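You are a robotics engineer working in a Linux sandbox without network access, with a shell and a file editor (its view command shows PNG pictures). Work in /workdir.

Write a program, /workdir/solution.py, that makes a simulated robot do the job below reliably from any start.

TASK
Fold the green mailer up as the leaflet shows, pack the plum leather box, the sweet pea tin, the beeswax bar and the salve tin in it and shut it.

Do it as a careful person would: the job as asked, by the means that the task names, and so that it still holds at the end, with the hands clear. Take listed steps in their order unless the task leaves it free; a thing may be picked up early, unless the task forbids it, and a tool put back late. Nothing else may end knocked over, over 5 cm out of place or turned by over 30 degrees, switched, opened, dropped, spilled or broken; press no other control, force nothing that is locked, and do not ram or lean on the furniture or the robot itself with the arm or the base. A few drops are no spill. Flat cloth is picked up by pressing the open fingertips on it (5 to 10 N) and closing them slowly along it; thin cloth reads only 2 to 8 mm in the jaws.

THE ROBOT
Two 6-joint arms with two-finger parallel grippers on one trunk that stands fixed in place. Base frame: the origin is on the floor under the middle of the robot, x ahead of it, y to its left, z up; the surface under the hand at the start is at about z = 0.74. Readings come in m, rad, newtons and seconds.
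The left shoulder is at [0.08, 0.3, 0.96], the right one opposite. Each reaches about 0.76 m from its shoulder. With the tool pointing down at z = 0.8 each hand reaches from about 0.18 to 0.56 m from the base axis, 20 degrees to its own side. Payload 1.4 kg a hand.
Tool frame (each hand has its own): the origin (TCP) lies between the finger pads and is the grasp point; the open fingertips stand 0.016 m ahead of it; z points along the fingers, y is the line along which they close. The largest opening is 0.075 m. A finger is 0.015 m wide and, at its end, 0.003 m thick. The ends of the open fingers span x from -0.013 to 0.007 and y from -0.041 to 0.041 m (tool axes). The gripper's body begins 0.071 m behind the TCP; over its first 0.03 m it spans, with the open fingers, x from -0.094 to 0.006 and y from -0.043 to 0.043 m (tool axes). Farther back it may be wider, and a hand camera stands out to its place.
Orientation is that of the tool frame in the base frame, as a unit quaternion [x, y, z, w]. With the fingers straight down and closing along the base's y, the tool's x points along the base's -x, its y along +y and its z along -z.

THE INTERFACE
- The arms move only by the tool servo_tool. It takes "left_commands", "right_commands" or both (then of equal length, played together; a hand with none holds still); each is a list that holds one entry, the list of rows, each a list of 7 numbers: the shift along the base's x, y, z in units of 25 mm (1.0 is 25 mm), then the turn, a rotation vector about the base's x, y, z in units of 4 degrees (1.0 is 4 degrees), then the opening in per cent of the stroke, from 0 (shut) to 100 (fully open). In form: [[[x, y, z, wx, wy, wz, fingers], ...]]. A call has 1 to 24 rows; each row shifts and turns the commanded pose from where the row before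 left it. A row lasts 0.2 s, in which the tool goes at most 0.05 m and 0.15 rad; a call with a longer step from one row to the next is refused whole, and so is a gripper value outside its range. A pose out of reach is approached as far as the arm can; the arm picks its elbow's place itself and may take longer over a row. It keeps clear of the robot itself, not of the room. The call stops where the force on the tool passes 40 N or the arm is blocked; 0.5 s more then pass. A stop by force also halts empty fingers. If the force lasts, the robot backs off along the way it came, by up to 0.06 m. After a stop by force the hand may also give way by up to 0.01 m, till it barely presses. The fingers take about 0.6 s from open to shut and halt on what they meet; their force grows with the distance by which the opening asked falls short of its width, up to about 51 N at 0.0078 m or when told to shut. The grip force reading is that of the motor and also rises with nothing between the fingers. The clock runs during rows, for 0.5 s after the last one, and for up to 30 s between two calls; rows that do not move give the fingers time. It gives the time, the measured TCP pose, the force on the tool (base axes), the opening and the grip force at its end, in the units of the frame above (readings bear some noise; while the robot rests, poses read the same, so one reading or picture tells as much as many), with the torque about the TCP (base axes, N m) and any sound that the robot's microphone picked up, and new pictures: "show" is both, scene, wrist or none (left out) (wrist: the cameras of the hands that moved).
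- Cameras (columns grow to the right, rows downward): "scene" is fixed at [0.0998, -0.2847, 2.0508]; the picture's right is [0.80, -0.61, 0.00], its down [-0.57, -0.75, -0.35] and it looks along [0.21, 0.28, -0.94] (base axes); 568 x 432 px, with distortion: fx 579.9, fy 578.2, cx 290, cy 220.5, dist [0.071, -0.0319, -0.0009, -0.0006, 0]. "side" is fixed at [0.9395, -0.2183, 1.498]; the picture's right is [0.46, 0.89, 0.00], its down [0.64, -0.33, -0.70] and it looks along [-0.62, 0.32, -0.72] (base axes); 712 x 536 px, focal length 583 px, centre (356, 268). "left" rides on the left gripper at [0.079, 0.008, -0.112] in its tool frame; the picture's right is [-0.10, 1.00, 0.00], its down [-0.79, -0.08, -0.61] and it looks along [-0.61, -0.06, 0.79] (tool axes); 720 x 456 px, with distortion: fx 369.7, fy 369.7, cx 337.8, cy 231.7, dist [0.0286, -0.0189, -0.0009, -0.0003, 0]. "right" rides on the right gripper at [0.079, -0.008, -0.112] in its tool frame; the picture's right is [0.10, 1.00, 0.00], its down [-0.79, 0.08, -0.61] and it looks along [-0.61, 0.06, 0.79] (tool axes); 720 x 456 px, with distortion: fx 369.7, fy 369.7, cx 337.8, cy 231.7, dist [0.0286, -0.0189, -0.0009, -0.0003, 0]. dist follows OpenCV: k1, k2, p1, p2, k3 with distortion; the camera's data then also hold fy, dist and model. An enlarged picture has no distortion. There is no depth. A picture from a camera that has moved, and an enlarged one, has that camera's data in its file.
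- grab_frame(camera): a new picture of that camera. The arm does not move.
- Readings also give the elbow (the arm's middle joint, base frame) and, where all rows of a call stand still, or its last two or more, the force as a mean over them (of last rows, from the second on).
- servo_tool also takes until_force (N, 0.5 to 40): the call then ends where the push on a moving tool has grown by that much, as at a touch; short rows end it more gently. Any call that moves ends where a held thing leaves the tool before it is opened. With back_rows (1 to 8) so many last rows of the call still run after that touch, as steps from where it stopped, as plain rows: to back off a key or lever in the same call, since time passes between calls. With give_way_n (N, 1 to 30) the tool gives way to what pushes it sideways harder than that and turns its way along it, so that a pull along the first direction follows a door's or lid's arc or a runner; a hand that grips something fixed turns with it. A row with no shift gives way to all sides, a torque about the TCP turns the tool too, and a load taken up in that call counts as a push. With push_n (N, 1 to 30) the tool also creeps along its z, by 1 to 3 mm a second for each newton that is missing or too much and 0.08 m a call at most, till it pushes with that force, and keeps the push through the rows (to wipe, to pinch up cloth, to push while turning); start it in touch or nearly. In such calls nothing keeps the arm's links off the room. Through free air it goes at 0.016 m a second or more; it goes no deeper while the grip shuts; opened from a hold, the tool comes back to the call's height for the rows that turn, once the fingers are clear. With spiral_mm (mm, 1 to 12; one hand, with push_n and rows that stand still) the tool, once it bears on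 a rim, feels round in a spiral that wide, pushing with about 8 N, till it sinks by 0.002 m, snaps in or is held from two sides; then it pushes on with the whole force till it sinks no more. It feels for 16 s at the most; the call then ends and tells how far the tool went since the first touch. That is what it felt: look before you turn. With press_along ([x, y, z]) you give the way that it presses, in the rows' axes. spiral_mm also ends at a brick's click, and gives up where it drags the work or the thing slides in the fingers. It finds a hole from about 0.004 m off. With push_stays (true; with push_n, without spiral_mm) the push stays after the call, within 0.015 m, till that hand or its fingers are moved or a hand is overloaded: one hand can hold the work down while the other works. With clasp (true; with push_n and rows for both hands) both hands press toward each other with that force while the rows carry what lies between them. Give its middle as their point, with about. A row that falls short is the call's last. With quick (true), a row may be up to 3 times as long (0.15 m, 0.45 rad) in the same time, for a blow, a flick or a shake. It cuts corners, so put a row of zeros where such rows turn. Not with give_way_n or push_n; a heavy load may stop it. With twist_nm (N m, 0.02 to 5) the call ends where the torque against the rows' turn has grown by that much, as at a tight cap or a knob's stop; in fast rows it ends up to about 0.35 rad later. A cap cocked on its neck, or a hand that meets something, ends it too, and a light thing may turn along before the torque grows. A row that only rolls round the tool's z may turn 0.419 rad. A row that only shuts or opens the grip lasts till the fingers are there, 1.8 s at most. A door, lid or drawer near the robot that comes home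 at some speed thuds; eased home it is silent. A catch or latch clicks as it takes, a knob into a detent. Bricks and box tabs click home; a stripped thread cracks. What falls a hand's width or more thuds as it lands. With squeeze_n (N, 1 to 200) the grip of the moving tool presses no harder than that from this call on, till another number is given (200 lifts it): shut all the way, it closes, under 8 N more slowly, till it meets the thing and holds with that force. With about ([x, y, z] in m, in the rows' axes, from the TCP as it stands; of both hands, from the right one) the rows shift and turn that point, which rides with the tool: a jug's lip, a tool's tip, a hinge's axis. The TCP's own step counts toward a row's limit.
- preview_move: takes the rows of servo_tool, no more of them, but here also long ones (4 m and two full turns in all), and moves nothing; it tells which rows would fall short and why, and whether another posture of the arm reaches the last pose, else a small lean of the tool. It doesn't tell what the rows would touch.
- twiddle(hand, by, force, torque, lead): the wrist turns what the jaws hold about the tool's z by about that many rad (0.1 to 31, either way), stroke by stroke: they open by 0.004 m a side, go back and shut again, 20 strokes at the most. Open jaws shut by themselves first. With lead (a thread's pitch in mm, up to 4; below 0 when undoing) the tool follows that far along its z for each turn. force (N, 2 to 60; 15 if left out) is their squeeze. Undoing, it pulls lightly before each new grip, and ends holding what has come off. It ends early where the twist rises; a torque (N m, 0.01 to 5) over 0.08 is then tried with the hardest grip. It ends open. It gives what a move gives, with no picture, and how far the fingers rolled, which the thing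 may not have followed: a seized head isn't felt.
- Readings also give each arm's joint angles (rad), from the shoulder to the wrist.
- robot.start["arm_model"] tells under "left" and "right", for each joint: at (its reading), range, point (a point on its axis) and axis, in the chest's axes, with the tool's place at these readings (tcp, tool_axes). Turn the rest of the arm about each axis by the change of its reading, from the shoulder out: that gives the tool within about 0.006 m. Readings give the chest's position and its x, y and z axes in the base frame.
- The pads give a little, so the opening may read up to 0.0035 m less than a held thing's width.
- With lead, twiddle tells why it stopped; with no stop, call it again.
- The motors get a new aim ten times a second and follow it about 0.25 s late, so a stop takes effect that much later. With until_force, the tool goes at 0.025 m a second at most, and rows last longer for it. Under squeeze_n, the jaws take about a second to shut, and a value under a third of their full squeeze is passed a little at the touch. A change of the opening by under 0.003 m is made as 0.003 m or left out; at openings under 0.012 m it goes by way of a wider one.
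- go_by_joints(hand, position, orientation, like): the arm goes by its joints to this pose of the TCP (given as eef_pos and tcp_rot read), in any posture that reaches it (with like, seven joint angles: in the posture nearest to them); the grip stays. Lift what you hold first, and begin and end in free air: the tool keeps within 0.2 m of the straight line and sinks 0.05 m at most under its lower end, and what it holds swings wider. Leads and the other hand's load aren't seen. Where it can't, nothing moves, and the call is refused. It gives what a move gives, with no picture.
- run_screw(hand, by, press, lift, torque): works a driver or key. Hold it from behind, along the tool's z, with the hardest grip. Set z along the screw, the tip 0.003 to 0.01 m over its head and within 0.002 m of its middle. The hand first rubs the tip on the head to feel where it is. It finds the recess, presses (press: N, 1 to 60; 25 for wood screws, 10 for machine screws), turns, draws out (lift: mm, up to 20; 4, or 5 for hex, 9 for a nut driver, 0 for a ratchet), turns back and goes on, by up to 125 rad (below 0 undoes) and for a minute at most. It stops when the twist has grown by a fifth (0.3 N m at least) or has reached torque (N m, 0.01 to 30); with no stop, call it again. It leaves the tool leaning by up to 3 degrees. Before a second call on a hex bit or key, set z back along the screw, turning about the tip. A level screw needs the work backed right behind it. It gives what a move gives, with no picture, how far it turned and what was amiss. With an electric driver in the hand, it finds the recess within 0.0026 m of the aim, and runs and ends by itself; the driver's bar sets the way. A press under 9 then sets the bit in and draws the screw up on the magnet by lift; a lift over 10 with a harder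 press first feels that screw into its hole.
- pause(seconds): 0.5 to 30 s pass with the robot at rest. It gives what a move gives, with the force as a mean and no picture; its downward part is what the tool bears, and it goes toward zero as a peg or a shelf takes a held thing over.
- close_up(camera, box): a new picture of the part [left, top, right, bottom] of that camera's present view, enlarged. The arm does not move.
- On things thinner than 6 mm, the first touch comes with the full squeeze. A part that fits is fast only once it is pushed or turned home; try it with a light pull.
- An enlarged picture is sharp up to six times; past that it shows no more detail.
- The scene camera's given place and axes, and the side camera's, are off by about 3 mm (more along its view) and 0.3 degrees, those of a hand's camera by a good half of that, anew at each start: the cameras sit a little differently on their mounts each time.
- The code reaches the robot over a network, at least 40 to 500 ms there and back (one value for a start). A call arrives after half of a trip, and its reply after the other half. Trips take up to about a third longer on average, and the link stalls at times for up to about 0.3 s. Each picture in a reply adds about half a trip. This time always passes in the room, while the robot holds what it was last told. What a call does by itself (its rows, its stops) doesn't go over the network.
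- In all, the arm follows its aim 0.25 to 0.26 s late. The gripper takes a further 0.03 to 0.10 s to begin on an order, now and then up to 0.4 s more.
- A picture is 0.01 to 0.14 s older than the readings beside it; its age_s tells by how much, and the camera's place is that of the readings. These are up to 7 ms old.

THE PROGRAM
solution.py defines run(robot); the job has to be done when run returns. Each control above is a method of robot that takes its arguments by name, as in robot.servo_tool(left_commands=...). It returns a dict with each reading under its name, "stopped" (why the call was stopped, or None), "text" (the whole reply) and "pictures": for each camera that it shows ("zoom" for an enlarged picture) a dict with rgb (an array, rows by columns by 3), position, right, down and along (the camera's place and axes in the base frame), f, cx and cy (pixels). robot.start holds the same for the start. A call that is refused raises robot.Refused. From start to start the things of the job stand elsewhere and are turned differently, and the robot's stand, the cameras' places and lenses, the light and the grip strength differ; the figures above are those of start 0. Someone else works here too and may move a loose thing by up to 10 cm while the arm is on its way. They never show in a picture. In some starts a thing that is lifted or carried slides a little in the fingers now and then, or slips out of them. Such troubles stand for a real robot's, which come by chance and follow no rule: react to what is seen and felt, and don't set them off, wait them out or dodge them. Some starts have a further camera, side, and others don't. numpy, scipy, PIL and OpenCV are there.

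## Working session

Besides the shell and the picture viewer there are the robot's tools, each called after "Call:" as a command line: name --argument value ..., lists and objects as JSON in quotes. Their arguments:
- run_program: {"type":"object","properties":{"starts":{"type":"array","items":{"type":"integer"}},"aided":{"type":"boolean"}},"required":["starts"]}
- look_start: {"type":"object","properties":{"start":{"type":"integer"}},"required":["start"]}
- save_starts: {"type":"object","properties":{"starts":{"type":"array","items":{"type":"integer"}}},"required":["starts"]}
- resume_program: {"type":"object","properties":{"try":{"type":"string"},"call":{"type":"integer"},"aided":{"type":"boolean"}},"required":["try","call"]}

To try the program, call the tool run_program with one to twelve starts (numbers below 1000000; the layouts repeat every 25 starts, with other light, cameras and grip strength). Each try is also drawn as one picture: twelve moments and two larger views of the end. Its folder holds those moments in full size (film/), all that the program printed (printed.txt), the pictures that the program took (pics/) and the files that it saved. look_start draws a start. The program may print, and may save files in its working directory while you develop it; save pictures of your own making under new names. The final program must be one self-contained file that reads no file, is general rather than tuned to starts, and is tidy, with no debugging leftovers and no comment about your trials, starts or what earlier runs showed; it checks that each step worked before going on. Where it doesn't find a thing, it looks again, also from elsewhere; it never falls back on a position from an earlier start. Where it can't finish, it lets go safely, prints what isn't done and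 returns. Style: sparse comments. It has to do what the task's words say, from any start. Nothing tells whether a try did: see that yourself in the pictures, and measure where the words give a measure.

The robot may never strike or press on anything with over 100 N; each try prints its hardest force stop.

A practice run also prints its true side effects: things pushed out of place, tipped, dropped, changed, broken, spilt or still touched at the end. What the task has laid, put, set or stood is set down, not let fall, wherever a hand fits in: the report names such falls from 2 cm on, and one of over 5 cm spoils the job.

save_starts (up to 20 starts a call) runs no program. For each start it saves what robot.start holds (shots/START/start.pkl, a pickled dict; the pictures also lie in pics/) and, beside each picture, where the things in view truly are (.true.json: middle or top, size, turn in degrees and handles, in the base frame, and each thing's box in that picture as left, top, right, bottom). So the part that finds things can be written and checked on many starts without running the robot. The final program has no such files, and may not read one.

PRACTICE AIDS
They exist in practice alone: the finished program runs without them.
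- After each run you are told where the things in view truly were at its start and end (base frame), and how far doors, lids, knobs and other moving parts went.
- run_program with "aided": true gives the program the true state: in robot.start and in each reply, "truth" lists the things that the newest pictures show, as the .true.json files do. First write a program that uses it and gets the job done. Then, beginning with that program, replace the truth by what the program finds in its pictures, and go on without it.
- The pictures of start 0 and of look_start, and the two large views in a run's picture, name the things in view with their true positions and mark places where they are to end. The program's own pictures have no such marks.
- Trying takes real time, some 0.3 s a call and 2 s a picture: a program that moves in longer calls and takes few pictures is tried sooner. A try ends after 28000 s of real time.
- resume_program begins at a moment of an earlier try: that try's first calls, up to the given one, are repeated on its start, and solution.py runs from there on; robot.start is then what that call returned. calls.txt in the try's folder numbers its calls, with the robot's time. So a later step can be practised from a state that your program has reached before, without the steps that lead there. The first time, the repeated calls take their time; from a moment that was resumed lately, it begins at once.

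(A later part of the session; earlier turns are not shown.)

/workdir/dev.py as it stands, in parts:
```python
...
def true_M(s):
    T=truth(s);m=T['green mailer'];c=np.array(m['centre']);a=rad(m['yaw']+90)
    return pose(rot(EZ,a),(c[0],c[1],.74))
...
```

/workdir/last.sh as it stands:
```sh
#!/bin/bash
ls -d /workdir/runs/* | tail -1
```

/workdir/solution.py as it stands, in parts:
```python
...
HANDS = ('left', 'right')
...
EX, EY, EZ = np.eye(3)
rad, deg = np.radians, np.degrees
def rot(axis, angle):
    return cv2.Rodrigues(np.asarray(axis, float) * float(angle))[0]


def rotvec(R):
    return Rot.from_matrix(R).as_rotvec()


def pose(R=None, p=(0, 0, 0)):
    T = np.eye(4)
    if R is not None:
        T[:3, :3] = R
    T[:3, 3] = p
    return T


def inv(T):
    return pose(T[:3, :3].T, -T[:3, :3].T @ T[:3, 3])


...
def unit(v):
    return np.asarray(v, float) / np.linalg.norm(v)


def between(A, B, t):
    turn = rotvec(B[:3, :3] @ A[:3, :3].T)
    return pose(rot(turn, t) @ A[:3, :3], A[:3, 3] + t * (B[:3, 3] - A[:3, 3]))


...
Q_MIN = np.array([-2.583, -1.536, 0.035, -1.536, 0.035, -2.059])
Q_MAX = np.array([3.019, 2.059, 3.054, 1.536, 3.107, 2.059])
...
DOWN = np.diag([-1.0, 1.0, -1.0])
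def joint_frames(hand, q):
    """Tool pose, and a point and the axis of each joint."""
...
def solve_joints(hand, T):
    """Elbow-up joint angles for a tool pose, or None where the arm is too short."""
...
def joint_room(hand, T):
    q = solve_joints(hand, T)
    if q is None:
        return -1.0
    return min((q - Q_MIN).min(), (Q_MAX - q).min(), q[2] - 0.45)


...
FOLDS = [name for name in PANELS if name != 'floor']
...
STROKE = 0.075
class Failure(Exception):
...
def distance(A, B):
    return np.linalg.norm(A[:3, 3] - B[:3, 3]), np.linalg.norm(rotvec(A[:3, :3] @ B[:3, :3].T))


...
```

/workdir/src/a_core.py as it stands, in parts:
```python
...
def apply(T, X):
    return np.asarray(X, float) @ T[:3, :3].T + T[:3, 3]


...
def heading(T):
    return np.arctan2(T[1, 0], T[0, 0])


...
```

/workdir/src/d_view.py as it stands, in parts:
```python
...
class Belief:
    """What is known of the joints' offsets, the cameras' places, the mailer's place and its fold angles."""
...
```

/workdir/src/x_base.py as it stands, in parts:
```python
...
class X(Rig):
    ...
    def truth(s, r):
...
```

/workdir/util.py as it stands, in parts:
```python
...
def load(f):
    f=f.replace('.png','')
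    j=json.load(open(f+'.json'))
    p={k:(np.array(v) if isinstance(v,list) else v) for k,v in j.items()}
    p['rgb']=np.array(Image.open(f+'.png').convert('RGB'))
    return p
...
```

```bash
cd /workdir && cat dev.py t1.py exp.py util.py && ls runs/014_start2 && cat runs/014_start2/log.txt | head -60 && ls start0/pics && nproc && free -g
```

```text
import sys,glob,pickle,json,time
from util import load,truth,Image
for _f in sorted(glob.glob('/workdir/src/[a-w]_*.py')):
    exec(compile(open(_f).read(),_f,'exec'))
np.set_printoptions(suppress=True,precision=3,linewidth=200)
def true_M(s):
    T=truth(s);m=T['green mailer'];c=np.array(m['centre']);a=rad(m['yaw']+90)
    return pose(rot(EZ,a),(c[0],c[1],.74))
def grid(ims,cols,w=None,out='/workdir/pics/a.png'):
    w=w or ims[0].shape[1];h=int(w*ims[0].shape[0]/ims[0].shape[1])
    ims=[cv2.resize(i,(w,h),interpolation=cv2.INTER_AREA) for i in ims]
    while len(ims)%cols: ims.append(ims[0]*0)
    Image.fromarray(np.vstack([np.hstack(ims[i:i+cols]) for i in range(0,len(ims),cols)])).save(out)
def draw(panels,hands,centre,az=-35,el=30,size=.6,boxes=(),W=480,text=''):
    """orthographic sketch; hands: list of (hand,T,gap)"""
    f=np.array([np.cos(rad(el))*np.cos(rad(az)),np.cos(rad(el))*np.sin(rad(az)),-np.sin(rad(el))]);r=unit(np.cross(f,EZ));d=np.cross(f,r)
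    P=lambda X:np.round(np.c_[(X-centre)@r,(X-centre)@d]*W/size+(W/2,W*.45)).astype(np.int32)
    im=np.full((W*3//4,W,3),235,np.uint8);items=[]
    for n,T in panels.items():
        X=apply(T,np.c_[PANELS[n].rings[0],np.zeros(len(PANELS[n].rings[0]))]);items.append(((X.mean(0)-centre)@f+(1 if X[:,2].max()<.745 else 0),'p',X,abs(T[:3,2]@unit([.3,.5,.8]))))
    for T,h in list(boxes)+STAND[:1]:
        C=apply(T,np.array([[a,b,c] for a in(-1,1) for b in(-1,1) for c in(-1,1)])*h);items.append((-9,'b',C,0))
    for h,T,g in hands:
        X,rr=body(h,T[None],g,FINE)
        for x,a in zip(X[0],rr): items.append(((x-centre)@f,'s',x[None],(a,h)))
    for _,k,X,e in sorted(items,key=lambda i:-i[0]):
        if k=='p': cv2.fillPoly(im,[P(X)],(40,int(110+90*e),60));cv2.polylines(im,[P(X)],True,(0,60,0),1)
        elif k=='b':
            U=P(X)
            for i in range(8):
                for j in (1,2,4):
                    if not i&j: cv2.line(im,tuple(U[i]),tuple(U[i|j]),(120,120,120),1)
        else:
            cv2.circle(im,tuple(P(X)[0]),max(1,int(e[0]*W/size)),(200,120,110) if e[1]=='left' else (110,130,210),-1);cv2.circle(im,tuple(P(X)[0]),max(1,int(e[0]*W/size)),(60,60,60),1)
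    cv2.putText(im,text,(4,14),0,.45,(0,0,0))
    return im
def overlay(v,poses,marks=True):
    im=np.clip(255*(v.rgb/255)**.75,0,255).astype(np.uint8).copy()
    im[v.hidden>0,2]=170
    for name,p in PANELS.items():
        X=apply(poses[name],np.c_[p.rings[0],np.full(len(p.rings[0]),CARD*(apply(inv(poses[name]),v.T[:3,3])[2]>0))])
        if v.depth(X).min()>.01 and not marks: cv2.polylines(im,[np.round(v.project(X)*16).astype(np.int32)],True,(255,255,0),1,cv2.LINE_AA,4)
    if marks:
      for name,sp,uv,n in v.edges(poses,PANELS):
        if not len(sp): continue
        off=v.green_ends(uv,n,np.full(len(uv),4.))
        for u,o in zip(uv,off): cv2.circle(im,tuple(np.round(u).astype(int)),1,(255,255,0) if abs(o)<2 else (255,0,0),-1)
    return im
def start_views(s):
    st=pickle.load(open(f'/workdir/shots/{s}/start.pkl','rb'))
    J={h:np.delete(st[h+'_joint angles'],2) for h in HANDS}
    return {c:View(c,p,J) for c,p in st['pictures'].items()}
def hide(b,v,gaps=(.075,.075)):
    b.aim(v)
    v.hide([(lambda X,r:(X[0],r))(*body(h,b.tool(h,v.joints[h])[None],g,FINE)) for h,g in zip(HANDS,gaps)],STAND[:1])
from dev import *
ims=[]
for s in range(25):
    V=start_views(s);b=Belief();b.x[b.at['place']]=(.38,0,0);t=time.time()
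    for v in V.values(): hide(b,v)
    q=b.search([V['scene']],.208,rad(45));t1=time.time()-t
    M=true_M(s);e=lambda:(((b.M[:2,3]-M[:2,3])*1000).round(1),round(deg(heading(b.M)-heading(M)),1))
    e0=e();ta=b.fit([V['scene']]);e1=e();f1=sum(ta.values())
    ta=b.fit([V['left'],V['right']])
    print(s,round(q,2),round(t1,1),round(time.time()-t-t1,1),e0,e1,f1,e(),sum(ta.values()))
    if s in (2,3,4,8): ims+=[cv2.resize(overlay(V[c],b.poses()),(568,400)) for c in ('scene','left','right')]
grid(ims,3,500)
@guard
def run(robot):
    x=X.restore(robot,'/workdir/runs/013_start2/ck_ears.pkl')
    px=-92
    R=rot(EX,rad(-5))@DOWN
    A=lambda y,z,F=(0,0,0):x.at((px,y,z),R,gap=0,push=F)
    def P(t): return A(104.8+50*np.cos(rad(t))-5*np.sin(rad(t)),1.4+50*np.sin(rad(t))+2*np.cos(rad(t)))
    L=lambda:x.look((px,110,30),.25).get('Lfe',0)
    x.go(left=[A(185,85),A(88,85),A(88,50)])
    for t in (45,0):
        ts=list(np.arange(100,t,-10))+[t]
        x.go(left=[P(a) for a in ts],step=.012); L()
        x.go(left=[P(a) for a in ts[::-1]],step=.02); L()
    # back wall through the V gap
    Rh=rot(EX,rad(20))@DOWN
    H=lambda z,F=0:x.at((20,-85,z),Rh,gap=0,push=(0,0,-F))
    x.go(left=A(100,90),right=x.at((-30,-75,40),Rh,gap=0))
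    R=rot(EY,rad(5))@rot(EZ,rad(90))@DOWN
    f=int(np.sign(R[0,1]))
    B=lambda X,z,F=(0,0,0):x.at((X,124,z),R,f,gap=.04,push=F)
    x.go(left=B(137,90),right=H(40))
    x.go(left=B(137,15),right=H(10),step=.012,settle=True)
    x.go(left=B(137,-2),right=H(1,12),step=.003)
    z0=x.tip('left')[2]
    x.look((130,124,5),.12)
    x.go(left=[B(130,z0,(0,0,-.5)),B(130,z0,(-2,0,-.5)),B(130,z0,(-5,0,-.5))],step=.003,rest=1)
    x0=x.tip('left')[0]
    r=64;F=5
    arc=lambda t:B(x0-r+r*np.cos(rad(t)),z0+r*np.sin(rad(t)),(-F*np.cos(rad(t)),0,-F*np.sin(rad(t))+t/20))
    x.go(left=[arc(t) for t in range(4,25,4)],step=.006); x.look((130,60,20),.45)
    x.go(left=[arc(t) for t in range(28,49,4)],step=.006); x.look((130,60,20),.45)
    x.go(left=[B(118,50),B(118,100)],step=.01); x.look((130,60,20),.45)
    x.checkpoint('a')
import json,glob,pickle,numpy as np,cv2
from PIL import Image
def load(f):
    f=f.replace('.png','')
    j=json.load(open(f+'.json'))
    p={k:(np.array(v) if isinstance(v,list) else v) for k,v in j.items()}
    p['rgb']=np.array(Image.open(f+'.png').convert('RGB'))
    return p
def project(p,X):
    X=np.asarray(X,float)
    d=X-p['position']
    z=d@p['along']; x=d@p['right']/z; y=d@p['down']/z
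    if p.get('dist') is not None:
        k1,k2,p1,p2,k3=p['dist']; r2=np.minimum(x*x+y*y,2.5); g=1+k1*r2+k2*r2**2+k3*r2**3
        x,y=x*g+2*p1*x*y+p2*(r2+2*x*x), y*g+p1*(r2+2*y*y)+2*p2*x*y
    return np.stack([p['f']*x+p['cx'],p.get('fy',p['f'])*y+p['cy']],-1)
def truth(s):
    T={}
    for f in glob.glob(f'/workdir/shots/{s}/pics/*.true.json'):
        for t in json.load(open(f))['things']: T[t['name']]=t
    return T
calls.txt
ck_a.pkl
film
film.png
log.txt
pics
printed.txt
solution.py
34 l [-99.4, 89.5, 48.2] e[-7, 1, -2] F[0, 1, 2] g0.0  
35 l [-94.2, 135.0, 37.8] e[-2, -2, 0] F[0, -1, 3] g0.0  
   TRUTH 36 ([0, -1, 1], 0, 0) Lfe:47
37 l [-94.1, 91.7, 49.5] e[-2, 1, -1] F[-3, 1, 1] g0.0  
   TRUTH 38 ([0, -1, 1], 0, 0) Lfe:72
39 l [-96.7, 154.0, 3.3] e[-5, -1, 0] F[1, -1, 2] g0.0  
   TRUTH 40 ([0, -1, 1], 0, 0) 
41 l [-94.1, 92.6, 49.7] e[-2, 1, -1] F[-4, 3, 2] g0.0  
   TRUTH 42 ([0, -1, 1], 0, 0) Lfe:29
43 l [-87.7, 97.6, 89.2] e[4, -2, -1] F[-1, -2, -2] g0.0 r [-29.1, -79.5, 39.0] e[1, -4, -1] F[1, 2, 1] g0.0  
44 l [135.7, 124.6, 87.2] e[-1, 1, -3] F[-9, 1, -1] g40.0 r [17.2, -86.5, 37.6] e[-3, -1, -2] F[-5, -2, 2] g0.0  
45 l [132.7, 124.3, 11.2] e[-4, 0, -4] F[0, 0, 1] g40.0 r [18.4, -86.5, 7.6] e[-2, -1, -2] F[0, 1, 1] g0.0  
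46 l [134.1, 124.2, 9.7] e[-3, 0, -5] F[-8, 0, 1] g40.0 r [19.4, -86.1, 8.4] e[-1, -1, -2] F[-1, -1, -2] g0.0  
47 l [137.1, 124.8, 14.6] e[0, 1, 0] F[0, -1, -3] g40.0 r [21.1, -85.0, 9.8] e[1, 0, 0] F[-1, 0, -3] g0.0  
48 l [137.7, 124.7, 1.5] e[1, 1, 3] F[-1, 0, 4] g40.0 r [16.9, -87.8, -2.0] e[-3, -3, -3] F[0, -1, 15] g0.0  
   TRUTH 49 ([-1, -1, 1], 1, 0) Lbe:10
50 l [118.0, 125.9, 0.4] e[-11, 2, 0] F[6, 0, -1] g40.3  
51 l [69.1, 129.1, 15.7] e[-40, 5, -9] F[5, -1, -3] g40.0  
   TRUTH 52 ([-19, -9, 1], 11, 0) Lbe:12
53 l [61.9, 127.8, 38.4] e[-33, 3, -8] F[5, -1, -1] g40.0  
   TRUTH 54 ([-19, -9, 1], 11, 0) Lbe:12
55 l [117.4, 126.1, 97.6] e[-1, 2, -2] F[-1, 0, -3] g40.0  
   TRUTH 56 ([-19, -9, 1], 11, 0) Lbe:12
CHECKPOINT a 56
000_left.json
000_left.png
000_right.json
000_right.png
000_scene.json
000_scene.png
000_side.json
000_side.png
2
               total        used        free      shared  buff/cache   available
Mem:               3           0           3           0           0           3
Swap:              0           0           0
```

View /workdir/start0/pics/000_side.png

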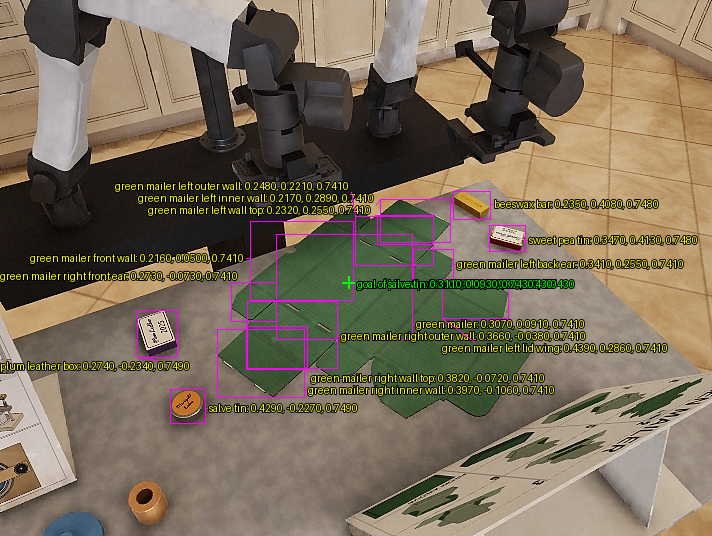

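View /workdir/start0/pics/000_scene.png

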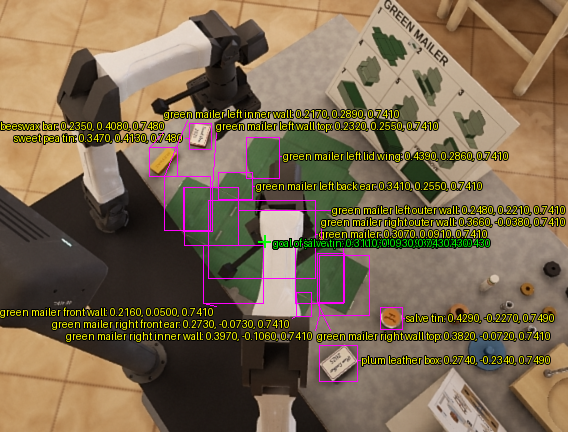

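```bash
cd /workdir && for r in 011_start2 012_start2 013_start2; do echo == $r; cat runs/$r/log.txt | cut -c1-170 | head -50; done; tail -32 runs/013_start2/solution.py
```

```text
== 011_start2
1 l [-104.3, 182.4, 71.4] e[-9, 2, 1] F[1, -1, 3] g75.1 r [-44.2, -75.1, 67.9] e[-4, -5, -2] F[1, -1, 2] g0.0  
2 l [-102.4, 181.9, 14.1] e[-7, 2, -1] F[0, -1, 2] g75.1 r [-45.3, -72.2, 13.1] e[-5, -2, -2] F[1, 0, 3] g0.0  
3 l [-97.6, 178.6, -0.5] e[-2, 1, 1] F[0, 2, 7] g75.1 r [-49.7, -77.6, -1.6] e[-9, -7, -2] F[2, -1, 16] g0.0  
4 l [-96.8, 166.5, -0.3] e[-2, 0, 0] F[-2, 6, 2] g75.1  
   TRUTH 5 ([0, 0, 1], 0, 0) 
6 l [-96.2, 153.8, 39.6] e[-1, 4, -3] F[0, 6, -1] g75.1  
   TRUTH 7 ([0, 0, 1], 0, 0) Lfe:39
8 l [-96.8, 183.3, 43.4] e[-1, -2, -1] F[3, -2, -2] g75.1  
   TRUTH 9 ([0, 0, 1], 0, 0) Lfe:15
10 l [-93.9, 183.7, 68.3] e[1, -1, -1] F[-1, -1, -3] g75.1 r [-33.8, -65.2, 73.1] e[6, 5, 3] F[0, -1, -1] g0.0  
11 l [98.7, 178.8, 66.2] e[3, -1, -4] F[-6, 1, 0] g75.1 r [39.1, -71.1, 67.7] e[-1, -1, -2] F[-6, -4, 0] g0.0  
12 l [91.0, 180.2, 12.7] e[-4, 0, -2] F[0, -1, 2] g75.1 r [35.8, -73.7, 10.7] e[-4, -3, -4] F[0, 0, 0] g0.0  
13 l [92.9, 177.5, -1.7] e[-2, 0, 0] F[0, 2, 4] g75.1 r [32.3, -77.0, -1.8] e[-7, -7, -3] F[0, 0, 15] g0.0  
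14 l [91.7, 164.3, -1.4] e[-3, -2, 0] F[-4, 10, 4] g75.1  
   TRUTH 15 ([0, 0, 1], 0, 0) 
16 l [95.6, 152.5, 32.9] e[0, 5, -9] F[0, 7, 0] g75.1  
   TRUTH 17 ([1, -2, 1], -1, 0) Lbe:33
18 l [97.9, 181.2, 41.8] e[3, -3, -2] F[6, 0, -1] g75.1  
   TRUTH 19 ([1, -2, 1], -1, 0) Lbe:12
20 l [93.8, 182.4, 67.6] e[-1, -2, -2] F[-1, -1, -2] g75.1 r [50.7, -69.0, 75.2] e[10, 1, 5] F[0, -2, 0] g0.0  
21 l [-44.8, 72.0, 68.8] e[-5, 2, -1] F[3, -1, -1] g0.0 r [-97.0, -181.8, 70.0] e[-2, -2, 0] F[4, 1, -1] g74.9  
22 l [-47.0, 70.9, 13.3] e[-7, 1, -2] F[1, 0, 1] g0.0 r [-100.8, -182.9, 14.3] e[-5, -3, -1] F[0, 0, 2] g74.9  
23 l [-48.1, 72.6, 1.2] e[-8, 2, 0] F[-1, 2, 19] g0.0 r [-96.9, -180.1, -2.4] e[-2, -2, -1] F[2, -1, 5] g74.9  
24 r [-94.7, -164.5, -1.6] e[0, 2, 1] F[-2, -9, 3] g75.1  
   TRUTH 25 ([1, -3, 1], -1, 0) Lbe:12 Lfe:15
26 r [-86.0, -129.0, 37.0] e[8, 17, -2] F[0, 0, -3] g74.9  
   TRUTH 27 ([1, -3, 1], -1, 0) Lbe:12 Lfe:15 Rfe:5
28 r [-97.1, -182.3, 44.4] e[-2, 2, 0] F[4, 3, 0] g74.9  
   TRUTH 29 ([1, -3, 1], -1, 0) Lbe:12 Lfe:15 Rfe:5
30 l [-33.1, 67.5, 70.7] e[6, -2, 1] F[0, 0, -1] g0.0 r [-95.0, -183.3, 68.8] e[0, 1, -1] F[-1, 0, -2] g74.9  
31 l [38.8, 70.7, 67.5] e[-1, 1, -2] F[-6, 1, 0] g0.0 r [97.7, -179.1, 66.4] e[2, 1, -4] F[-6, -2, 0] g0.0  
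32 l [34.5, 70.7, 13.5] e[-5, 1, -1] F[0, 0, 2] g0.0 r [92.6, -183.1, 12.7] e[-2, -3, -2] F[0, 0, 3] g0.0  
33 l [33.6, 73.0, 0.5] e[-6, 3, 0] F[1, 0, 16] g0.0 r [90.0, -181.6, -4.5] e[-5, -3, -2] F[-2, -2, 4] g0.0  
34 r [92.0, -168.8, -3.6] e[-3, 0, 1] F[-8, -10, 2] g0.0  
   TRUTH 35 ([1, -2, 1], -1, 0) Lbe:12 Lfe:15
   TIGHT right None
== 012_start2
sync left 33.8 [-0.0029  0.0034 -0.0015]
sync right 34.9 [-0.0005 -0.0019 -0.0027]
left hand would fall short: row 1 (row 1: joint 2 at its end (1 is at the shoulder); short by 0.13 m and 0.0 rad; no clear posture reaches the last pose from here)
every row is in reach
3 l [-95.6, 184.6, 69.3] e[-3, 0, -1] F[3, -2, 0] g0.0 r [-32.7, -77.3, 58.5] e[-3, -2, -1] F[5, 3, -1] g0.0  
4 l [-97.9, 180.0, 5.1] e[-6, 0, 0] F[1, 2, 2] g0.0 r [-34.1, -76.7, 7.9] e[-4, -2, -2] F[2, 0, 2] g0.0  
5 l [-98.2, 166.8, 1.8] e[-6, 1, -2] F[-2, 1, 3] g0.0 r [-35.0, -81.6, -1.7] e[-5, -6, -3] F[-1, 0, 16] g0.0  
6 l [-95.7, 140.8, 42.0] e[-3, 3, -1] F[-1, 2, -3] g0.0  
== 013_start2
sync left 33.8 [-0.0029  0.0034 -0.0015]
sync right 34.9 [-0.0005 -0.0019 -0.0027]
left hand would fall short: row 1 (row 1: joint 2 at its end (1 is at the shoulder); short by 0.13 m and 0.0 rad; no clear posture reaches the last pose from here)
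every row is in reach
3 l [-95.9, 185.0, 69.5] e[-4, 0, 0] F[3, -2, 0] g0.0 r [-33.4, -76.8, 58.4] e[-3, -2, -2] F[5, 3, -1] g0.0  
4 l [-98.6, 180.3, 4.8] e[-6, 0, 0] F[1, 2, 2] g0.0 r [-34.6, -76.9, 8.0] e[-4, -2, -2] F[2, 0, 2] g0.0  
5 l [-97.2, 166.6, 1.6] e[-5, 1, -2] F[-2, 1, 3] g0.0 r [-35.9, -80.2, -1.6] e[-6, -5, -2] F[0, -1, 17] g0.0  
6 l [-95.9, 140.7, 41.5] e[-4, 3, -1] F[0, 2, -3] g0.0  
   TRUTH 8 ([0, -1, 1], 0, 0) Lfe:58
9 l [-96.4, 167.6, 4.9] e[-4, 1, 0] F[1, -1, 2] g0.0  
10 l [-95.0, 185.2, 4.0] e[-3, 0, -1] F[0, 0, 2] g0.0  
   TRUTH 11 ([0, -1, 1], 0, 0) Lfe:24
12 l [-91.2, 113.7, 51.6] e[1, 5, 0] F[-3, 3, 0] g0.0  
   TRUTH 13 ([0, -1, 1], 0, 0) Lfe:84
14 l [-96.3, 162.5, 13.9] e[-4, 0, -1] F[0, -1, 2] g0.0  
15 l [-94.0, 184.5, 12.0] e[-2, -1, 0] F[1, -2, 2] g0.0  
   TRUTH 16 ([0, -1, 1], 0, 0) Lfe:43
17 l [-93.0, 87.6, 44.6] e[-1, 4, -1] F[-3, 3, 1] g0.0  
   TRUTH 18 ([0, -1, 1], 0, 0) Lfe:114
19 l [-95.2, 151.2, 30.9] e[-3, 0, -1] F[0, -1, 2] g0.0  
20 l [-94.6, 185.0, 26.3] e[-2, 0, -1] F[-1, -1, 2] g0.0  
   TRUTH 21 ([0, -1, 1], 0, 0) Lfe:59
22 l [-94.7, 66.9, 27.4] e[-3, 3, -1] F[-4, 4, 2] g0.0  
   TRUTH 23 ([0, -1, 1], 0, 0) Lfe:148
24 l [-93.9, 137.8, 42.0] e[-2, 0, -1] F[0, -1, 2] g0.0  
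25 l [-92.1, 184.4, 36.5] e[0, -1, -1] F[1, -1, 1] g0.0  
   TRUTH 26 ([0, -1, 1], 0, 0) Lfe:79
27 l [-92.8, 58.1, 10.7] e[-1, 2, 0] F[-1, 2, 3] g0.0  
   TRUTH 28 ([0, -1, 1], 0, 0) Lfe:171
29 l [-95.3, 116.6, 48.7] e[-3, -2, -1] F[3, -3, 0] g0.0  
30 l [-97.2, 184.5, 41.8] e[-5, -1, -2] F[1, 0, 0] g0.0  
   TRUTH 31 ([0, -1, 1], 0, 0) Lfe:92
   TRUTH 33 ([0, -1, 1], 0, 0) Lfe:92
CHECKPOINT ears 33
    def run(robot):
        try: f(robot)
        except Exception:
            import traceback; log(traceback.format_exc()[-900:])
    return run
@guard
def run(robot):
    x=X(robot,pose(rot(EZ,rad(-4)),(.377,.051,.74)),OFF)
    x.sync('left');x.sync('right')
    log(robot.preview_move(left_commands=[[[0,0,-20,0,0,0,0]]])['text'])
    log(robot.preview_move(left_commands=[[[0,0,0,0,0,0,0]]])['text'])
    px=-92
    Rh=rot(EX,rad(15))@DOWN
    H=lambda z,F=0:x.at((-30,-75,z),Rh,gap=0,push=(0,0,-F))
    R=rot(EX,rad(-10))@DOWN
    A=lambda y,z,F=(0,0,0):x.at((px,y,z),R,gap=0,push=F)
    x.go(left=A(185,70),right=H(60))
    x.go(left=A(180,5),right=H(10),step=.015)
    x.go(left=A(166,4),right=H(1,12),step=.004)
    def P(t):
        r=61.8
        if t<80: return A(104.8+r*np.cos(rad(t))+1.5,1.4+r*np.sin(rad(t))-12)
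        return A(104.8+50*np.cos(rad(t))+4*np.sin(rad(t)),1.4+50*np.sin(rad(t))-2*np.cos(rad(t)))
    L=lambda:x.look((px,110,30),.25).get('Lfe',0)
    cur=15
    for t in (60,90,120,150,172):
        ts=list(np.arange(cur,t,8))+[t]
        x.go(left=[P(a) for a in ts],step=.01); L()
        x.go(left=[P(a) for a in ts[::-1]],step=.02); 
        x.go(left=A(185,max(5,55*np.sin(rad(cur))-10)),step=.02); cur=L()
    x.call('pause',seconds=20);L()
    x.checkpoint('ears')
```

```bash
cd /workdir && cat runs/011_start2/calls.txt | head -20; cat runs/014_start2/printed.txt | head; python3 - <<'E'
from dev import *
import collections
D=collections.defaultdict(list)
for s in range(25):
    T=truth(s);M=true_M(s)
    for n,t in T.items():
        if n.startswith('green'): continue
        c=t.get('centre') or t.get('top')
        D[n].append((s,(apply(inv(M),c)*1000).round().astype(int).tolist(),t.get('size')))
for n,v in D.items():
    a=np.array([x[1] for x in v]);print(n,len(v),a.min(0),a.max(0),v[0][2])
print([ (s,(true_M(s)[:2,3]*1000).round().astype(int).tolist(),round(deg(heading(true_M(s))))) for s in range(25)])
import pickle
st=pickle.load(open('shots/2/start.pkl','rb'));print(st.keys());print(st['text'][:1500])
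E
```

```text
1 2.4 s servo_tool
2 4.0 s servo_tool
3 6.0 s servo_tool
4 8.5 s servo_tool
5 8.8 s close_up
6 12.1 s servo_tool
7 12.3 s close_up
8 14.1 s servo_tool
9 14.4 s close_up
10 16.2 s servo_tool
11 18.7 s servo_tool
12 20.3 s servo_tool
13 22.4 s servo_tool
14 24.9 s servo_tool
15 25.2 s close_up
16 28.6 s servo_tool
17 28.8 s close_up
18 30.7 s servo_tool
19 31.0 s close_up
20 32.8 s servo_tool
plum leather box 25 [-167 -406    9] [ 216 -229    9] [0.07, 0.045, 0.018]
sweet pea tin 25 [-90 179   8] [371 366   8] [0.06, 0.042, 0.017]
beeswax bar 25 [-144  199    8] [236 361   8] [0.07, 0.03, 0.017]
salve tin 25 [-183 -410    9] [ 323 -168    9] [0.048, 0.048, 0.018]
leaflet 2 [-252 -725  133] [ 171 -634  133] [0.42, 0.193, 0.265]
follower disc 1 [  -8 -541   13] [  -8 -541   13] [0.08, 0.08, 0.026]
pusher block 1 [  36 -451   20] [  36 -451   20] [0.04, 0.04, 0.04]
[(0, [307, 91], 25), (1, [306, 19], -25), (2, [376, 53], -3), (3, [345, 69], -11), (4, [302, -8], -4), (5, [435, -29], 3), (6, [415, 62], 9), (7, [341, -6], -11), (8, [434, -129], -11), (9, [378, -22], 15), (10, [371, -90], -14), (11, [319, 61], 21), (12, [347, -72], 16), (13, [386, -133], 19), (14, [333, 52], 2), (15, [312, 16], 24), (16, [422, 34], -5), (17, [420, 80], 26), (18, [419, 33], -12), (19, [340, -20], 5), (20, [453, 27], 27), (21, [363, -22], -2), (22, [380, -7], 1), (23, [350, 87], -23), (24, [360, 37], -22)]
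dict_keys(['stopped', 'text', 'time', 'left_eef_pos', 'left_tcp_rot', 'left_ft_force', 'left_ft_torque', 'left_finger_gap', 'left_gripper_force', 'left_joint angles', 'left_elbow', 'right_eef_pos', 'right_tcp_rot', 'right_ft_force', 'right_ft_torque', 'right_finger_gap', 'right_gripper_force', 'right_joint angles', 'right_elbow', 'chest position', 'chest axes', 'pictures', 'arm_model'])
time: 0.0
left_eef_pos: [0.2996, 0.1459, 1.0027]
left_tcp_rot: [0.002, 1.0, -0.006, -0.003]
left_ft_force: [0.2, 0.3, 0.3]
left_ft_torque: [-0.02, -0.01, -0.03]
left_finger_gap: 0.0751
left_gripper_force: 0.0
left_joint angles: [0.492, 0.195, 0.0, 1.52, 1.424, 1.557, 0.489]
left_elbow: [0.123, 0.2659, 1.219]
right_eef_pos: [0.322, -0.0849, 0.9514]
right_tcp_rot: [-0.006, 1.0, -0.002, 0.004]
right_ft_force: [-0.5, -0.7, 0.9]
right_ft_torque: [0.0, 0.0, 0.03]
right_finger_gap: 0.0751
right_gripper_force: 0.1
right_joint angles: [0.616, 0.394, 0.0, 1.464, 1.279, 1.576, 0.606]
right_elbow: [0.159, -0.2301, 1.204]
chest position: [0.0001, 0.0001, 0.9601]
chest axes: [[1.0, 0.0, 0.0], [0.0, 1.0, 0.0], [0.0, 0.0, 1.0]]
```

```bash
cd /workdir && cat > src/e_motion.py <<'E'


STIFFNESS = np.array([80, 80, 80, 10, 10, 10.0])


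def jacobian(hand, q, point):
    T, points, axes = joint_frames(hand, q)
    return np.cross(axes, apply(T, point) - points).T


def friction(hand, q):
    """How far each joint stops short of its aim."""
    T, points, axes = joint_frames(hand, q)
    masses = ((1.4, points[1:3].mean(0)), (1.0, points[2:4].mean(0)), (0.45, points[4]), (0.9, apply(T, (-0.044, 0, -0.09))))
    load = sum(np.cross(centre - points[1], 9.81 * mass * EZ) @ axes[1] for mass, centre in masses)
    return np.array([0.007, 0.005 + 0.0021 * abs(load), 0.015, 0.012, 0.014, 0.011])


class Aim:
    """A wanted true tool pose, with the jaws' opening and the force that the fingertips are to exert."""

    def __init__(self, T, gap=None, push=(0, 0, 0)):
        self.T, self.gap, self.push = T, gap, np.array(push, float)


class Arm:
    """Turns wanted poses into commands that allow for the joints' offsets, friction and softness."""

    def __init__(self, hand, reading, belief):
        self.hand, self.belief = hand, belief
        self.read(reading)
        self.restart(STROKE)

    def read(self, reading):
        self.q = np.delete(reading[self.hand + '_joint angles'], 2)
        self.gap = reading[self.hand + '_finger_gap']
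        self.force = np.array(reading[self.hand + '_ft_force'])

    def restart(self, gap):
        self.wanted, self.way, self.trim = self.q.copy(), np.zeros(6), np.zeros(6)
        self.sent, self.aim = joint_frames(self.hand, self.q)[0], Aim(self.T, gap)

    @property
    def T(self):
        return self.belief.tool(self.hand, self.q)

    def command(self, aim):
        q = solve_joints(self.hand, aim.T) - self.belief[self.hand + ' joints']
        if q[2] < 0.3:
            raise Failure(f'the {self.hand} hand cannot reach that far')
        moved = q - self.wanted
        self.way = np.clip(self.way + moved / 0.002, -1, 1)
        self.trim *= np.exp(-np.abs(moved) / 0.03)
        self.wanted, self.aim = q, aim
        press = jacobian(self.hand, q, TIP).T @ aim.push / STIFFNESS
        q = q + self.way * friction(self.hand, q) + self.trim + press
        return joint_frames(self.hand, np.clip(q, Q_MIN + 0.01, Q_MAX - 0.01))[0]

    def correct(self):
        """Lean on each joint that has stuck short of its place."""
        miss = self.wanted - self.q
        off = np.abs(miss) > np.array([1.5, 1.5, 1.5, 3, 3, 8]) / 1000
        turned = off & (np.sign(miss) != self.way)
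        self.trim = np.where(turned, 0, self.trim + off * np.clip(miss, -0.012, 0.012))
        self.way = np.where(off, np.sign(miss), self.way)

    def rows_to(self, T, gap, n):
        shift = (T[:3, 3] - self.sent[:3, 3]) / 0.025 / n
        turn = deg(rotvec(T[:3, :3] @ self.sent[:3, :3].T)) / 4 / n
        self.sent = T
        return [[float(v) for v in (*shift, *turn, np.clip(100 * gap / STROKE, 0, 100))]] * n


def spread(last, path, step, turn):
    """One aim a row along a list of aims, at an even pace."""
    aims = [last]
    for aim in path:
        aims.append(Aim(aim.T, aims[-1].gap if aim.gap is None else aim.gap, aim.push))
    lengths = [max(d / step, a / turn, np.linalg.norm(A.push - B.push) / 8, 0.01)
               for A, B in zip(aims, aims[1:]) for d, a in [distance(A.T, B.T)]]
    marks = np.r_[0, np.cumsum(lengths)]

    def at(share):
        k = min(np.searchsorted(marks, share * marks[-1] - 1e-9), len(lengths))
        A, B, t = aims[k - 1], aims[k], (share * marks[-1] - marks[k - 1]) / lengths[k - 1]
        return Aim(between(A.T, B.T, t), B.gap, A.push + t * (B.push - A.push))

    return marks[-1], at


class Rig:
    def __init__(self, robot):
        self.robot, self.belief = robot, Belief()
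        self.arms = {hand: Arm(hand, robot.start, self.belief) for hand in HANDS}

    def call(self, control, **arguments):
        reply = getattr(self.robot, control)(**arguments)
        if 'left_joint angles' in reply:
            for arm in self.arms.values():
                arm.read(reply)
        return reply

    def move(self, paths, step=0.025, turn=0.11, rest=0, **options):
        """Take the hands together along their lists of aims; returns whether they got through."""
        paths = {hand: spread(self.arms[hand].aim, path, step, turn) for hand, path in paths.items()}
        count = int(np.ceil(max(length for length, _ in paths.values())))
        rows = {hand: [] for hand in paths}
        for share in np.r_[np.arange(1, count + 1) / count, np.ones(rest)]:
            sent = {hand: self.arms[hand].command(at(share)) for hand, (_, at) in paths.items()}
            n = int(np.ceil(max(max(d / 0.049, a / 0.148, 1) for hand, T in sent.items()
                                for d, a in [distance(self.arms[hand].sent, T)])))
            for hand, T in sent.items():
                rows[hand] += self.arms[hand].rows_to(T, self.arms[hand].aim.gap, n)
        for first in range(0, len(rows[hand]), 24):
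            reply = self.call('servo_tool', **{hand + '_commands': [r[first:first + 24]] for hand, r in rows.items()}, **options)
            astray = 'out of reach' in reply['text']
            if reply['stopped'] or astray:
                for hand in paths:
                    self.realign(hand, astray)
                return False
        return True

    def realign(self, hand, astray):
        arm = self.arms[hand]
        T = joint_frames(hand, arm.q)[0]
        if astray:
            self.call('go_by_joints', hand=hand, position=T[:3, 3].tolist(),
                      orientation=Rot.from_matrix(T[:3, :3]).as_quat().tolist())
        arm.restart(arm.aim.gap)
        arm.sent = T

    def settle(self, hands, within=0.002, tries=2):
        for _ in range(tries):
            late = [hand for hand in hands if distance(self.arms[hand].T, self.arms[hand].aim.T)[0] > within]
            if not late:
                return
            for hand in late:
                self.arms[hand].correct()
            self.move({hand: [self.arms[hand].aim] for hand in late})
E
cat > src/x_base.py <<'E'


import pickle, os, time, traceback
np.set_printoptions(suppress=True, precision=3, linewidth=200)
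LOG = open('log.txt', 'w')
def log(*a):
    print(*a, file=LOG, flush=True)
OFF = {'left': rad([-0.27, 0.45, -0.45, 0.67, -0.08, -2.79]), 'right': rad([-0.81, 0.2, 0.74, -0.47, -1.59, 1.49])}
SHORT = lambda k: k.replace('left ', 'L').replace('right ', 'R').replace(' wall', '').replace('wall ', '').replace('lid wing', 'wing').replace('front ear', 'fe').replace('back ear', 'be').replace('lid tuck', 'tuck').replace(' flap', '')
LONG = {SHORT(n): n for n in FOLDS}
def tool(down, across):
    z = unit(down); x = unit(np.asarray(across, float) - z * (z @ across))
    return np.c_[x, np.cross(z, x), z]
import io
class _P(pickle.Pickler):
    def persistent_id(s, o):
        if isinstance(o, type) and globals().get(o.__name__) is o: return o.__name__
class _U(pickle.Unpickler):
    def persistent_load(s, n): return globals()[n]
class X(globals().get('Job') or globals().get('Work') or Rig):
    def __init__(s, robot):
        s.n = 0; s.fing = {}; s.ang = {}; s.data = []; s.t = 0
        s.cams = {k: {a: b for a, b in v.items() if a != 'rgb'} for k, v in (robot.start.get('pictures') or {}).items()}
        super().__init__(robot)
    def start2(s):
        s.belief.set('place', (.377, .052, rad(-3.5)), 1e-3)
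        for h in HANDS: s.belief.set(h + ' joints', OFF[h], rad(.3)); s.arms[h].aim.T = s.arms[h].T
        return s
    M = property(lambda s: s.belief.M)
    def checkpoint(s, name):
        d = dict(s.__dict__); d.pop('robot')
        _P(open(f'ck_{name}.pkl', 'wb')).dump(d); log('CHECKPOINT', name, s.n, f't={s.t}')
    @classmethod
    def restore(c, robot, f):
        s = c.__new__(c); s.__dict__.update(_U(open('/workdir/runs/' + f, 'rb')).load()); s.robot = robot; s.data = []
        return s
    def call(s, control, **k):
        before = {h: a.q.copy() for h, a in s.arms.items()}
        r = super().call(control, **k); s.n += 1; s.t = r.get('time', s.t)
        if control == 'servo_tool':
            extra = [l for l in r['text'].split('\n') if not l.startswith(('time', 'left_', 'right_', 'chest', 'left joints', 'right joints', 'truth')) and l]
            log(s.n, f'{s.t:.0f}s', *[f"{h[0]} {s.tip(h).round().astype(int).tolist()} e{((a.T[:3,3]-a.aim.T[:3,3])@s.M[:3,:3]*1000).round(0).astype(int).tolist()} F{a.force.round().astype(int).tolist()} g{a.gap*1000:.1f}" for h, a in s.arms.items() if h + '_commands' in k], r['stopped'] or '', extra or '')
            for h, a in s.arms.items():
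                if h + '_commands' in k:
                    s.data.append(dict(n=s.n, h=h, q=a.q, before=before[h], cmd=solve_joints(h, a.sent), wanted=a.wanted, way=a.way, push=a.aim.push, rows=k[h + '_commands'][0], F=a.force))
            pickle.dump(s.data, open('data.pkl', 'wb'))
        return r
    def tip(s, h):
        return (apply(inv(s.M) @ s.arms[h].T, (0, s.fing.get(h, 0) * s.arms[h].gap / 2, .016)) * 1000).round(1)
    def at(s, p, R, f=0, gap=.075, push=(0, 0, 0)):
        a = Aim(s.M @ pose(R, np.array(p) / 1000 - R @ np.array([0, f * gap / 2, .016])), gap, s.M[:3, :3] @ push); a.f = f
        return a
    def go(s, left=None, right=None, settle=False, **k):
        P = {h: v if isinstance(v, list) else [v] for h, v in (('left', left), ('right', right)) if v is not None}
        for h, v in P.items():
            for a in v:
                s.fing[h] = getattr(a, 'f', 0)
                if joint_room(solve_joints(h, a.T)) < .02: log('   TIGHT', h, solve_joints(h, a.T))
        r = s.move(P, **k)
        if settle: s.settle(P)
        return r
    def zoom(s, cam, X, size):
        if cam not in s.cams: s.cams[cam] = {a: b for a, b in s.call('grab_frame', camera=cam)['pictures'][cam].items() if a != 'rgb'}
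        p = s.cams[cam]
        d = np.asarray(X) - p['position']; z = d @ p['along']
        u = p['cx'] + p['f'] * d @ p['right'] / z; v = p['cy'] + p['f'] * d @ p['down'] / z
        H, W = (432, 568) if cam == 'scene' else (536, 712)
        w = min(W, p['f'] * size / z); h = w * H / W
        u = np.clip(u, w / 2, W - w / 2); v = np.clip(v, h / 2, H - h / 2)
        return s.call('close_up', camera=cam, box=[int(u - w / 2), int(v - h / 2), int(u + w / 2), int(v + h / 2)])
    def truth(s, r, adopt=False):
        a = {SHORT(t['name'][13:]): t['now'] for t in r.get('truth', []) if 'now' in t and t['name'].startswith('green')}
        m = [t for t in r.get('truth', []) if t['name'] == 'green mailer']
        if m:
            s.trueM = pose(rot(EZ, rad(m[0]['yaw'] + 90)), m[0]['centre'][:2] + [.74])
            m = (apply(inv(s.M), m[0]['centre']) * 1000).round().astype(int).tolist(), round(deg(rotvec(s.trueM[:3, :3] @ s.M[:3, :3].T))[2]), m[0]['tilt']
        s.ang.update(a)
        log('   TRUTH', s.n, m, ' '.join(f'{k}:{v:.0f}' for k, v in sorted(a.items()) if abs(v) > .6))
        if adopt:
            if m: s.belief.set('place', (*s.trueM[:2, 3], heading(s.trueM)), [1e-3, 1e-3, .01])
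            for k, v in a.items():
                if k in LONG: s.belief.set(LONG[k], rad(v), .01)
                else: log('?', k)
        return a
    def peek(s, X=(0, 0, 30), size=.45, cams=('side',), adopt=False):
        for c in cams:
            a = s.truth(s.zoom(c, apply(s.M, np.array(X) / 1000), size), adopt)
        return a
def guard(f):
    def run(robot):
        try: f(robot)
        except Exception:
            log(traceback.format_exc()[-1200:])
    return run
E
cat > mk.sh <<'E'
#!/bin/bash
cd /workdir; cat src/[a-w]_*.py src/x_base.py $@ > solution.py; python3 -m py_compile solution.py
E
cat > exp.py <<'E'
@guard
def run(robot):
    x=X(robot).start2()
    # front wall, direct
    Rh=rot(EX,rad(30))@rot(EZ,rad(-90))@DOWN
    H=lambda z,F=(0,0,0):x.at((25,-25,z),Rh,gap=.06,push=F)
    R=rot(EY,rad(-5))@rot(EX,rad(-15))@rot(EZ,rad(90))@DOWN
    f=-int(np.sign(R[0,1]))
    B=lambda X,z,F=(0,0,0):x.at((X,30,z),R,f,gap=.05,push=F)
    x.go(left=B(-150,70),right=H(70),step=.04)
    x.go(left=B(-150,12),right=H(14),step=.02)
    x.go(left=B(-148,0,(0,0,-3)),right=H(5,(0,0,-25)),step=.004)
    z0=x.tip('left')[2]
    N=14
    x.go(left=[B(-134,z0,(0,0,-2)),B(-134,z0,(N,0,-1))],right=[H(5,(-N*.7,0,-25))],step=.004,rest=1)
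    x0=x.tip('left')[0]
    x.peek((-100,30,10),.2)
    r=67.5
    def arc(t):
        c,s=np.cos(rad(t)),np.sin(rad(t));Ft=min(5,t/2)
        return B(x0+r-r*c,z0+r*s,(N*c+Ft*s,0,-N*s+Ft*c))
    x.go(left=[arc(t) for t in range(4,21,4)],step=.006); x.peek((-100,30,10),.2)
    x.go(left=[arc(t) for t in range(24,46,4)],step=.006); x.peek((-100,30,10),.3)
    x.go(left=[B(-125,48),B(-150,48),B(-150,90)],right=H(5,(0,0,-25)),step=.012); x.peek()
    x.checkpoint('a')
E
./mk.sh exp.py
```

```text
(no output)
```

Call:
run_program --starts '[2]' --aided true

```text
start 2: the program ran to its end; ended at 19 s after 11 calls; force stops 0; side effects: gift box is still touched; picture: runs/015_start2/film.png
truly, at the start (base frame, m): green mailer middle [0.376, 0.053, 0.741], turned -93.0 degrees; plum leather box middle [0.579, -0.196, 0.749], turned 85.0 degrees; green mailer inside top [0.38, 0.053, 0.743], turned -93.0 degrees; sweet pea tin middle [0.381, 0.348, 0.748], turned 174.0 degrees; beeswax bar middle [0.437, 0.411, 0.748], turned 12.0 degrees; salve tin middle [0.448, -0.283, 0.749], turned 20.0 degrees; green mailer right outer wall middle [0.369, -0.089, 0.741], turned to 0.0 degrees (shut 90.0, open 0.0); green mailer right front ear middle [0.27, -0.076, 0.741], turned to -0.0 degrees (shut 90.0, open 0.0); green mailer right wall top middle [0.367, -0.126, 0.741], turned to 0.0 degrees (shut 90.0, open 0.0); green mailer right inner wall middle [0.365, -0.163, 0.741], turned to 0.0 degrees (shut 90.0, open 0.0); green mailer right back ear middle [0.468, -0.087, 0.741], turned to 0.0 degrees (shut 90.0, open 0.0); green mailer front wall middle [0.276, 0.058, 0.741], turned to 0.0 degrees (shut 90.0, open 0.0); green mailer left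 front ear middle [0.284, 0.193, 0.741], turned to -0.0 degrees (shut 90.0, open 0.0); green mailer left outer wall middle [0.384, 0.196, 0.741], turned to 0.0 degrees (shut 90.0, open 0.0); green mailer left wall top middle [0.386, 0.233, 0.741], turned to 0.0 degrees (shut 90.0, open 0.0); green mailer back wall middle [0.477, 0.048, 0.741], turned to -0.0 degrees (shut 90.0, open 0.0)
truly, at the end (base frame, m): green mailer middle [0.4, 0.045, 0.741], turned -98.0 degrees; plum leather box middle [0.579, -0.196, 0.749], turned 85.0 degrees; green mailer inside top [0.404, 0.044, 0.743], turned -98.0 degrees; sweet pea tin middle [0.381, 0.348, 0.748], turned 174.0 degrees; beeswax bar middle [0.437, 0.411, 0.748], turned 12.0 degrees; salve tin middle [0.448, -0.283, 0.749], turned 20.0 degrees; green mailer front wall middle [0.301, 0.059, 0.742], turned to 0.9 degrees (shut 90.0, open 0.0); green mailer right outer wall middle [0.379, -0.096, 0.741], turned to 0.0 degrees (shut 90.0, open 0.0); green mailer back wall middle [0.5, 0.03, 0.741], turned to -0.0 degrees (shut 90.0, open 0.0); green mailer right front ear middle [0.282, -0.074, 0.742], turned to -0.0 degrees (shut 90.0, open 0.0); green mailer right back ear middle [0.478, -0.104, 0.742], turned to 0.0 degrees (shut 90.0, open 0.0); green mailer right wall top middle [0.374, -0.133, 0.741], turned to -0.0 degrees (shut 90.0, open 0.0); green mailer left front ear middle [0.322, 0.193, 0.742], turned to -0.0 degrees (shut 90.0, open 0.0); green mailer left outer wall middle [0.421, 0.186, 0.742], turned to 0.0 degrees (shut 90.0, open 0.0); green mailer right inner wall middle [0.368, -0.17, 0.742], turned to 0.0 degrees (shut 90.0, open 0.0); green mailer left back ear middle [0.518, 0.163, 0.742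], turned to 0.0 degrees (shut 90.0, open 0.0)
truly, parts that move: green mailer right outer wall turns from 90 (shut) to 0 (open) degrees: 0 at the start, 0 to 0 on the way, 0 at the end; green mailer right front ear turns from 90 (shut) to 0 (open) degrees: -0 at the start, -0 to -0 on the way, -0 at the end; green mailer right wall top turns from 90 (shut) to 0 (open) degrees: 0 at the start, 0 to 0 on the way, -0 at the end; green mailer right inner wall turns from 90 (shut) to 0 (open) degrees: 0 at the start, 0 to 0 on the way, 0 at the end; green mailer right back ear turns from 90 (shut) to 0 (open) degrees: 0 at the start, 0 to 0 on the way, 0 at the end; green mailer front wall turns from 90 (shut) to 0 (open) degrees: 0 at the start, 0 to 0.9 on the way, 0.9 at the end; green mailer left front ear turns from 90 (shut) to 0 (open) degrees: -0 at the start, -0 to -0 on the way, -0 at the end; green mailer left outer wall turns from 90 (shut) to 0 (open) degrees: 0 at the start, 0 to 0 on the way, 0 at the end
```

```bash
cd /workdir; cat $(./last.sh)/log.txt; ls $(./last.sh)/pics
```

```text
   TIGHT left [0.575 0.016 2.564 0.357 1.386 2.093]
   TIGHT right [0.534 0.602 1.903 0.324 1.144 2.234]
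1 4s l [-162, 37, 67] e[-11, 4, -3] F[1, 1, 3] g50.0 r [12, -30, 64] e[-13, -4, -6] F[0, -1, 2] g59.9  
   TIGHT left [0.575 0.266 2.637 0.032 1.386 2.093]
   TIGHT right [0.534 0.752 1.926 0.15  1.144 2.234]
2 5s l [-165, 39, 8] e[-14, 6, -4] F[1, 1, 2] g50.0 r [11, -29, 8] e[-13, -3, -6] F[1, 0, 3] g59.9  
   TIGHT left [ 0.571  0.331  2.637 -0.031  1.385  2.088]
   TIGHT right [0.534 0.779 1.926 0.124 1.144 2.234]
3 7s l [-160, 38, 2] e[-12, 6, 2] F[-2, 6, 19] g49.9 r [3, -35, -7] e[-21, -10, -12] F[2, 0, 26] g59.6  
   TIGHT left [0.542 0.35  2.583 0.009 1.379 2.059]
   TIGHT left [0.542 0.35  2.583 0.009 1.379 2.059]
   TIGHT right [0.534 0.779 1.926 0.124 1.144 2.234]
4 10s l [-136, 34, 3] e[-2, 2, 2] F[-1, 0, 1] g50.0 r [9, -32, 2] e[-16, -6, -4] F[3, -1, 6] g59.8 stopped in row 9 (right hand): the arm was blocked (hand on something outside); the commanded pose is now the measured one ['stops so far: 1', 'stopped in row 9 (right hand): the arm was blocked (hand on something outside); the commanded pose is now the measured one']
   TRUTH 5 ([0, 1, 1], 0, 0) 
   TIGHT left [0.545 0.325 2.587 0.03  1.38  2.062]
   TIGHT left [0.544 0.304 2.582 0.056 1.379 2.061]
   TIGHT left [0.542 0.284 2.576 0.082 1.379 2.06 ]
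   TIGHT left [0.54  0.266 2.568 0.108 1.379 2.058]
   TIGHT left [0.537 0.25  2.559 0.134 1.378 2.055]
6 13s l [-12, 12, 71] e[110, -16, 54] F[0, 1, -3] g50.0  ['stops so far: 1']
   TRUTH 7 ([23, -6, 2], -4, 0) front:1
   TIGHT left [0.534 0.236 2.548 0.16  1.378 2.051]
   TIGHT left [0.53  0.224 2.536 0.185 1.377 2.047]
   TIGHT left [0.526 0.214 2.522 0.209 1.376 2.043]
8 15s l [-22, 27, 70] e[87, -2, 28] F[0, 0, -4] g50.0  ['stops so far: 1']
   TRUTH 9 ([23, -6, 2], -4, 0) front:1
   TIGHT left [0.525 0.175 2.508 0.263 1.376 2.042]
   TIGHT left [0.575 0.101 2.599 0.235 1.386 2.093]
   TIGHT left [ 0.575 -0.051  2.524  0.464  1.386  2.093]
   TIGHT right [0.534 0.779 1.926 0.124 1.144 2.234]
10 19s l [-147, 36, 86] e[3, 4, -3] F[0, 1, -3] g50.0 r [5, -33, -4] e[-19, -8, -9] F[2, -2, 25] g59.8  ['stops so far: 1']
   TRUTH 11 ([23, -6, 1], -4, 0) front:1
CHECKPOINT a 11 t=18.8
000_left.json
000_left.png
000_right.json
000_right.png
000_scene.json
000_scene.png
000_side.json
000_side.png
006_zoom.json
006_zoom.png
009_zoom.json
009_zoom.png
011_zoom.json
011_zoom.png
014_zoom.json
014_zoom.png
```

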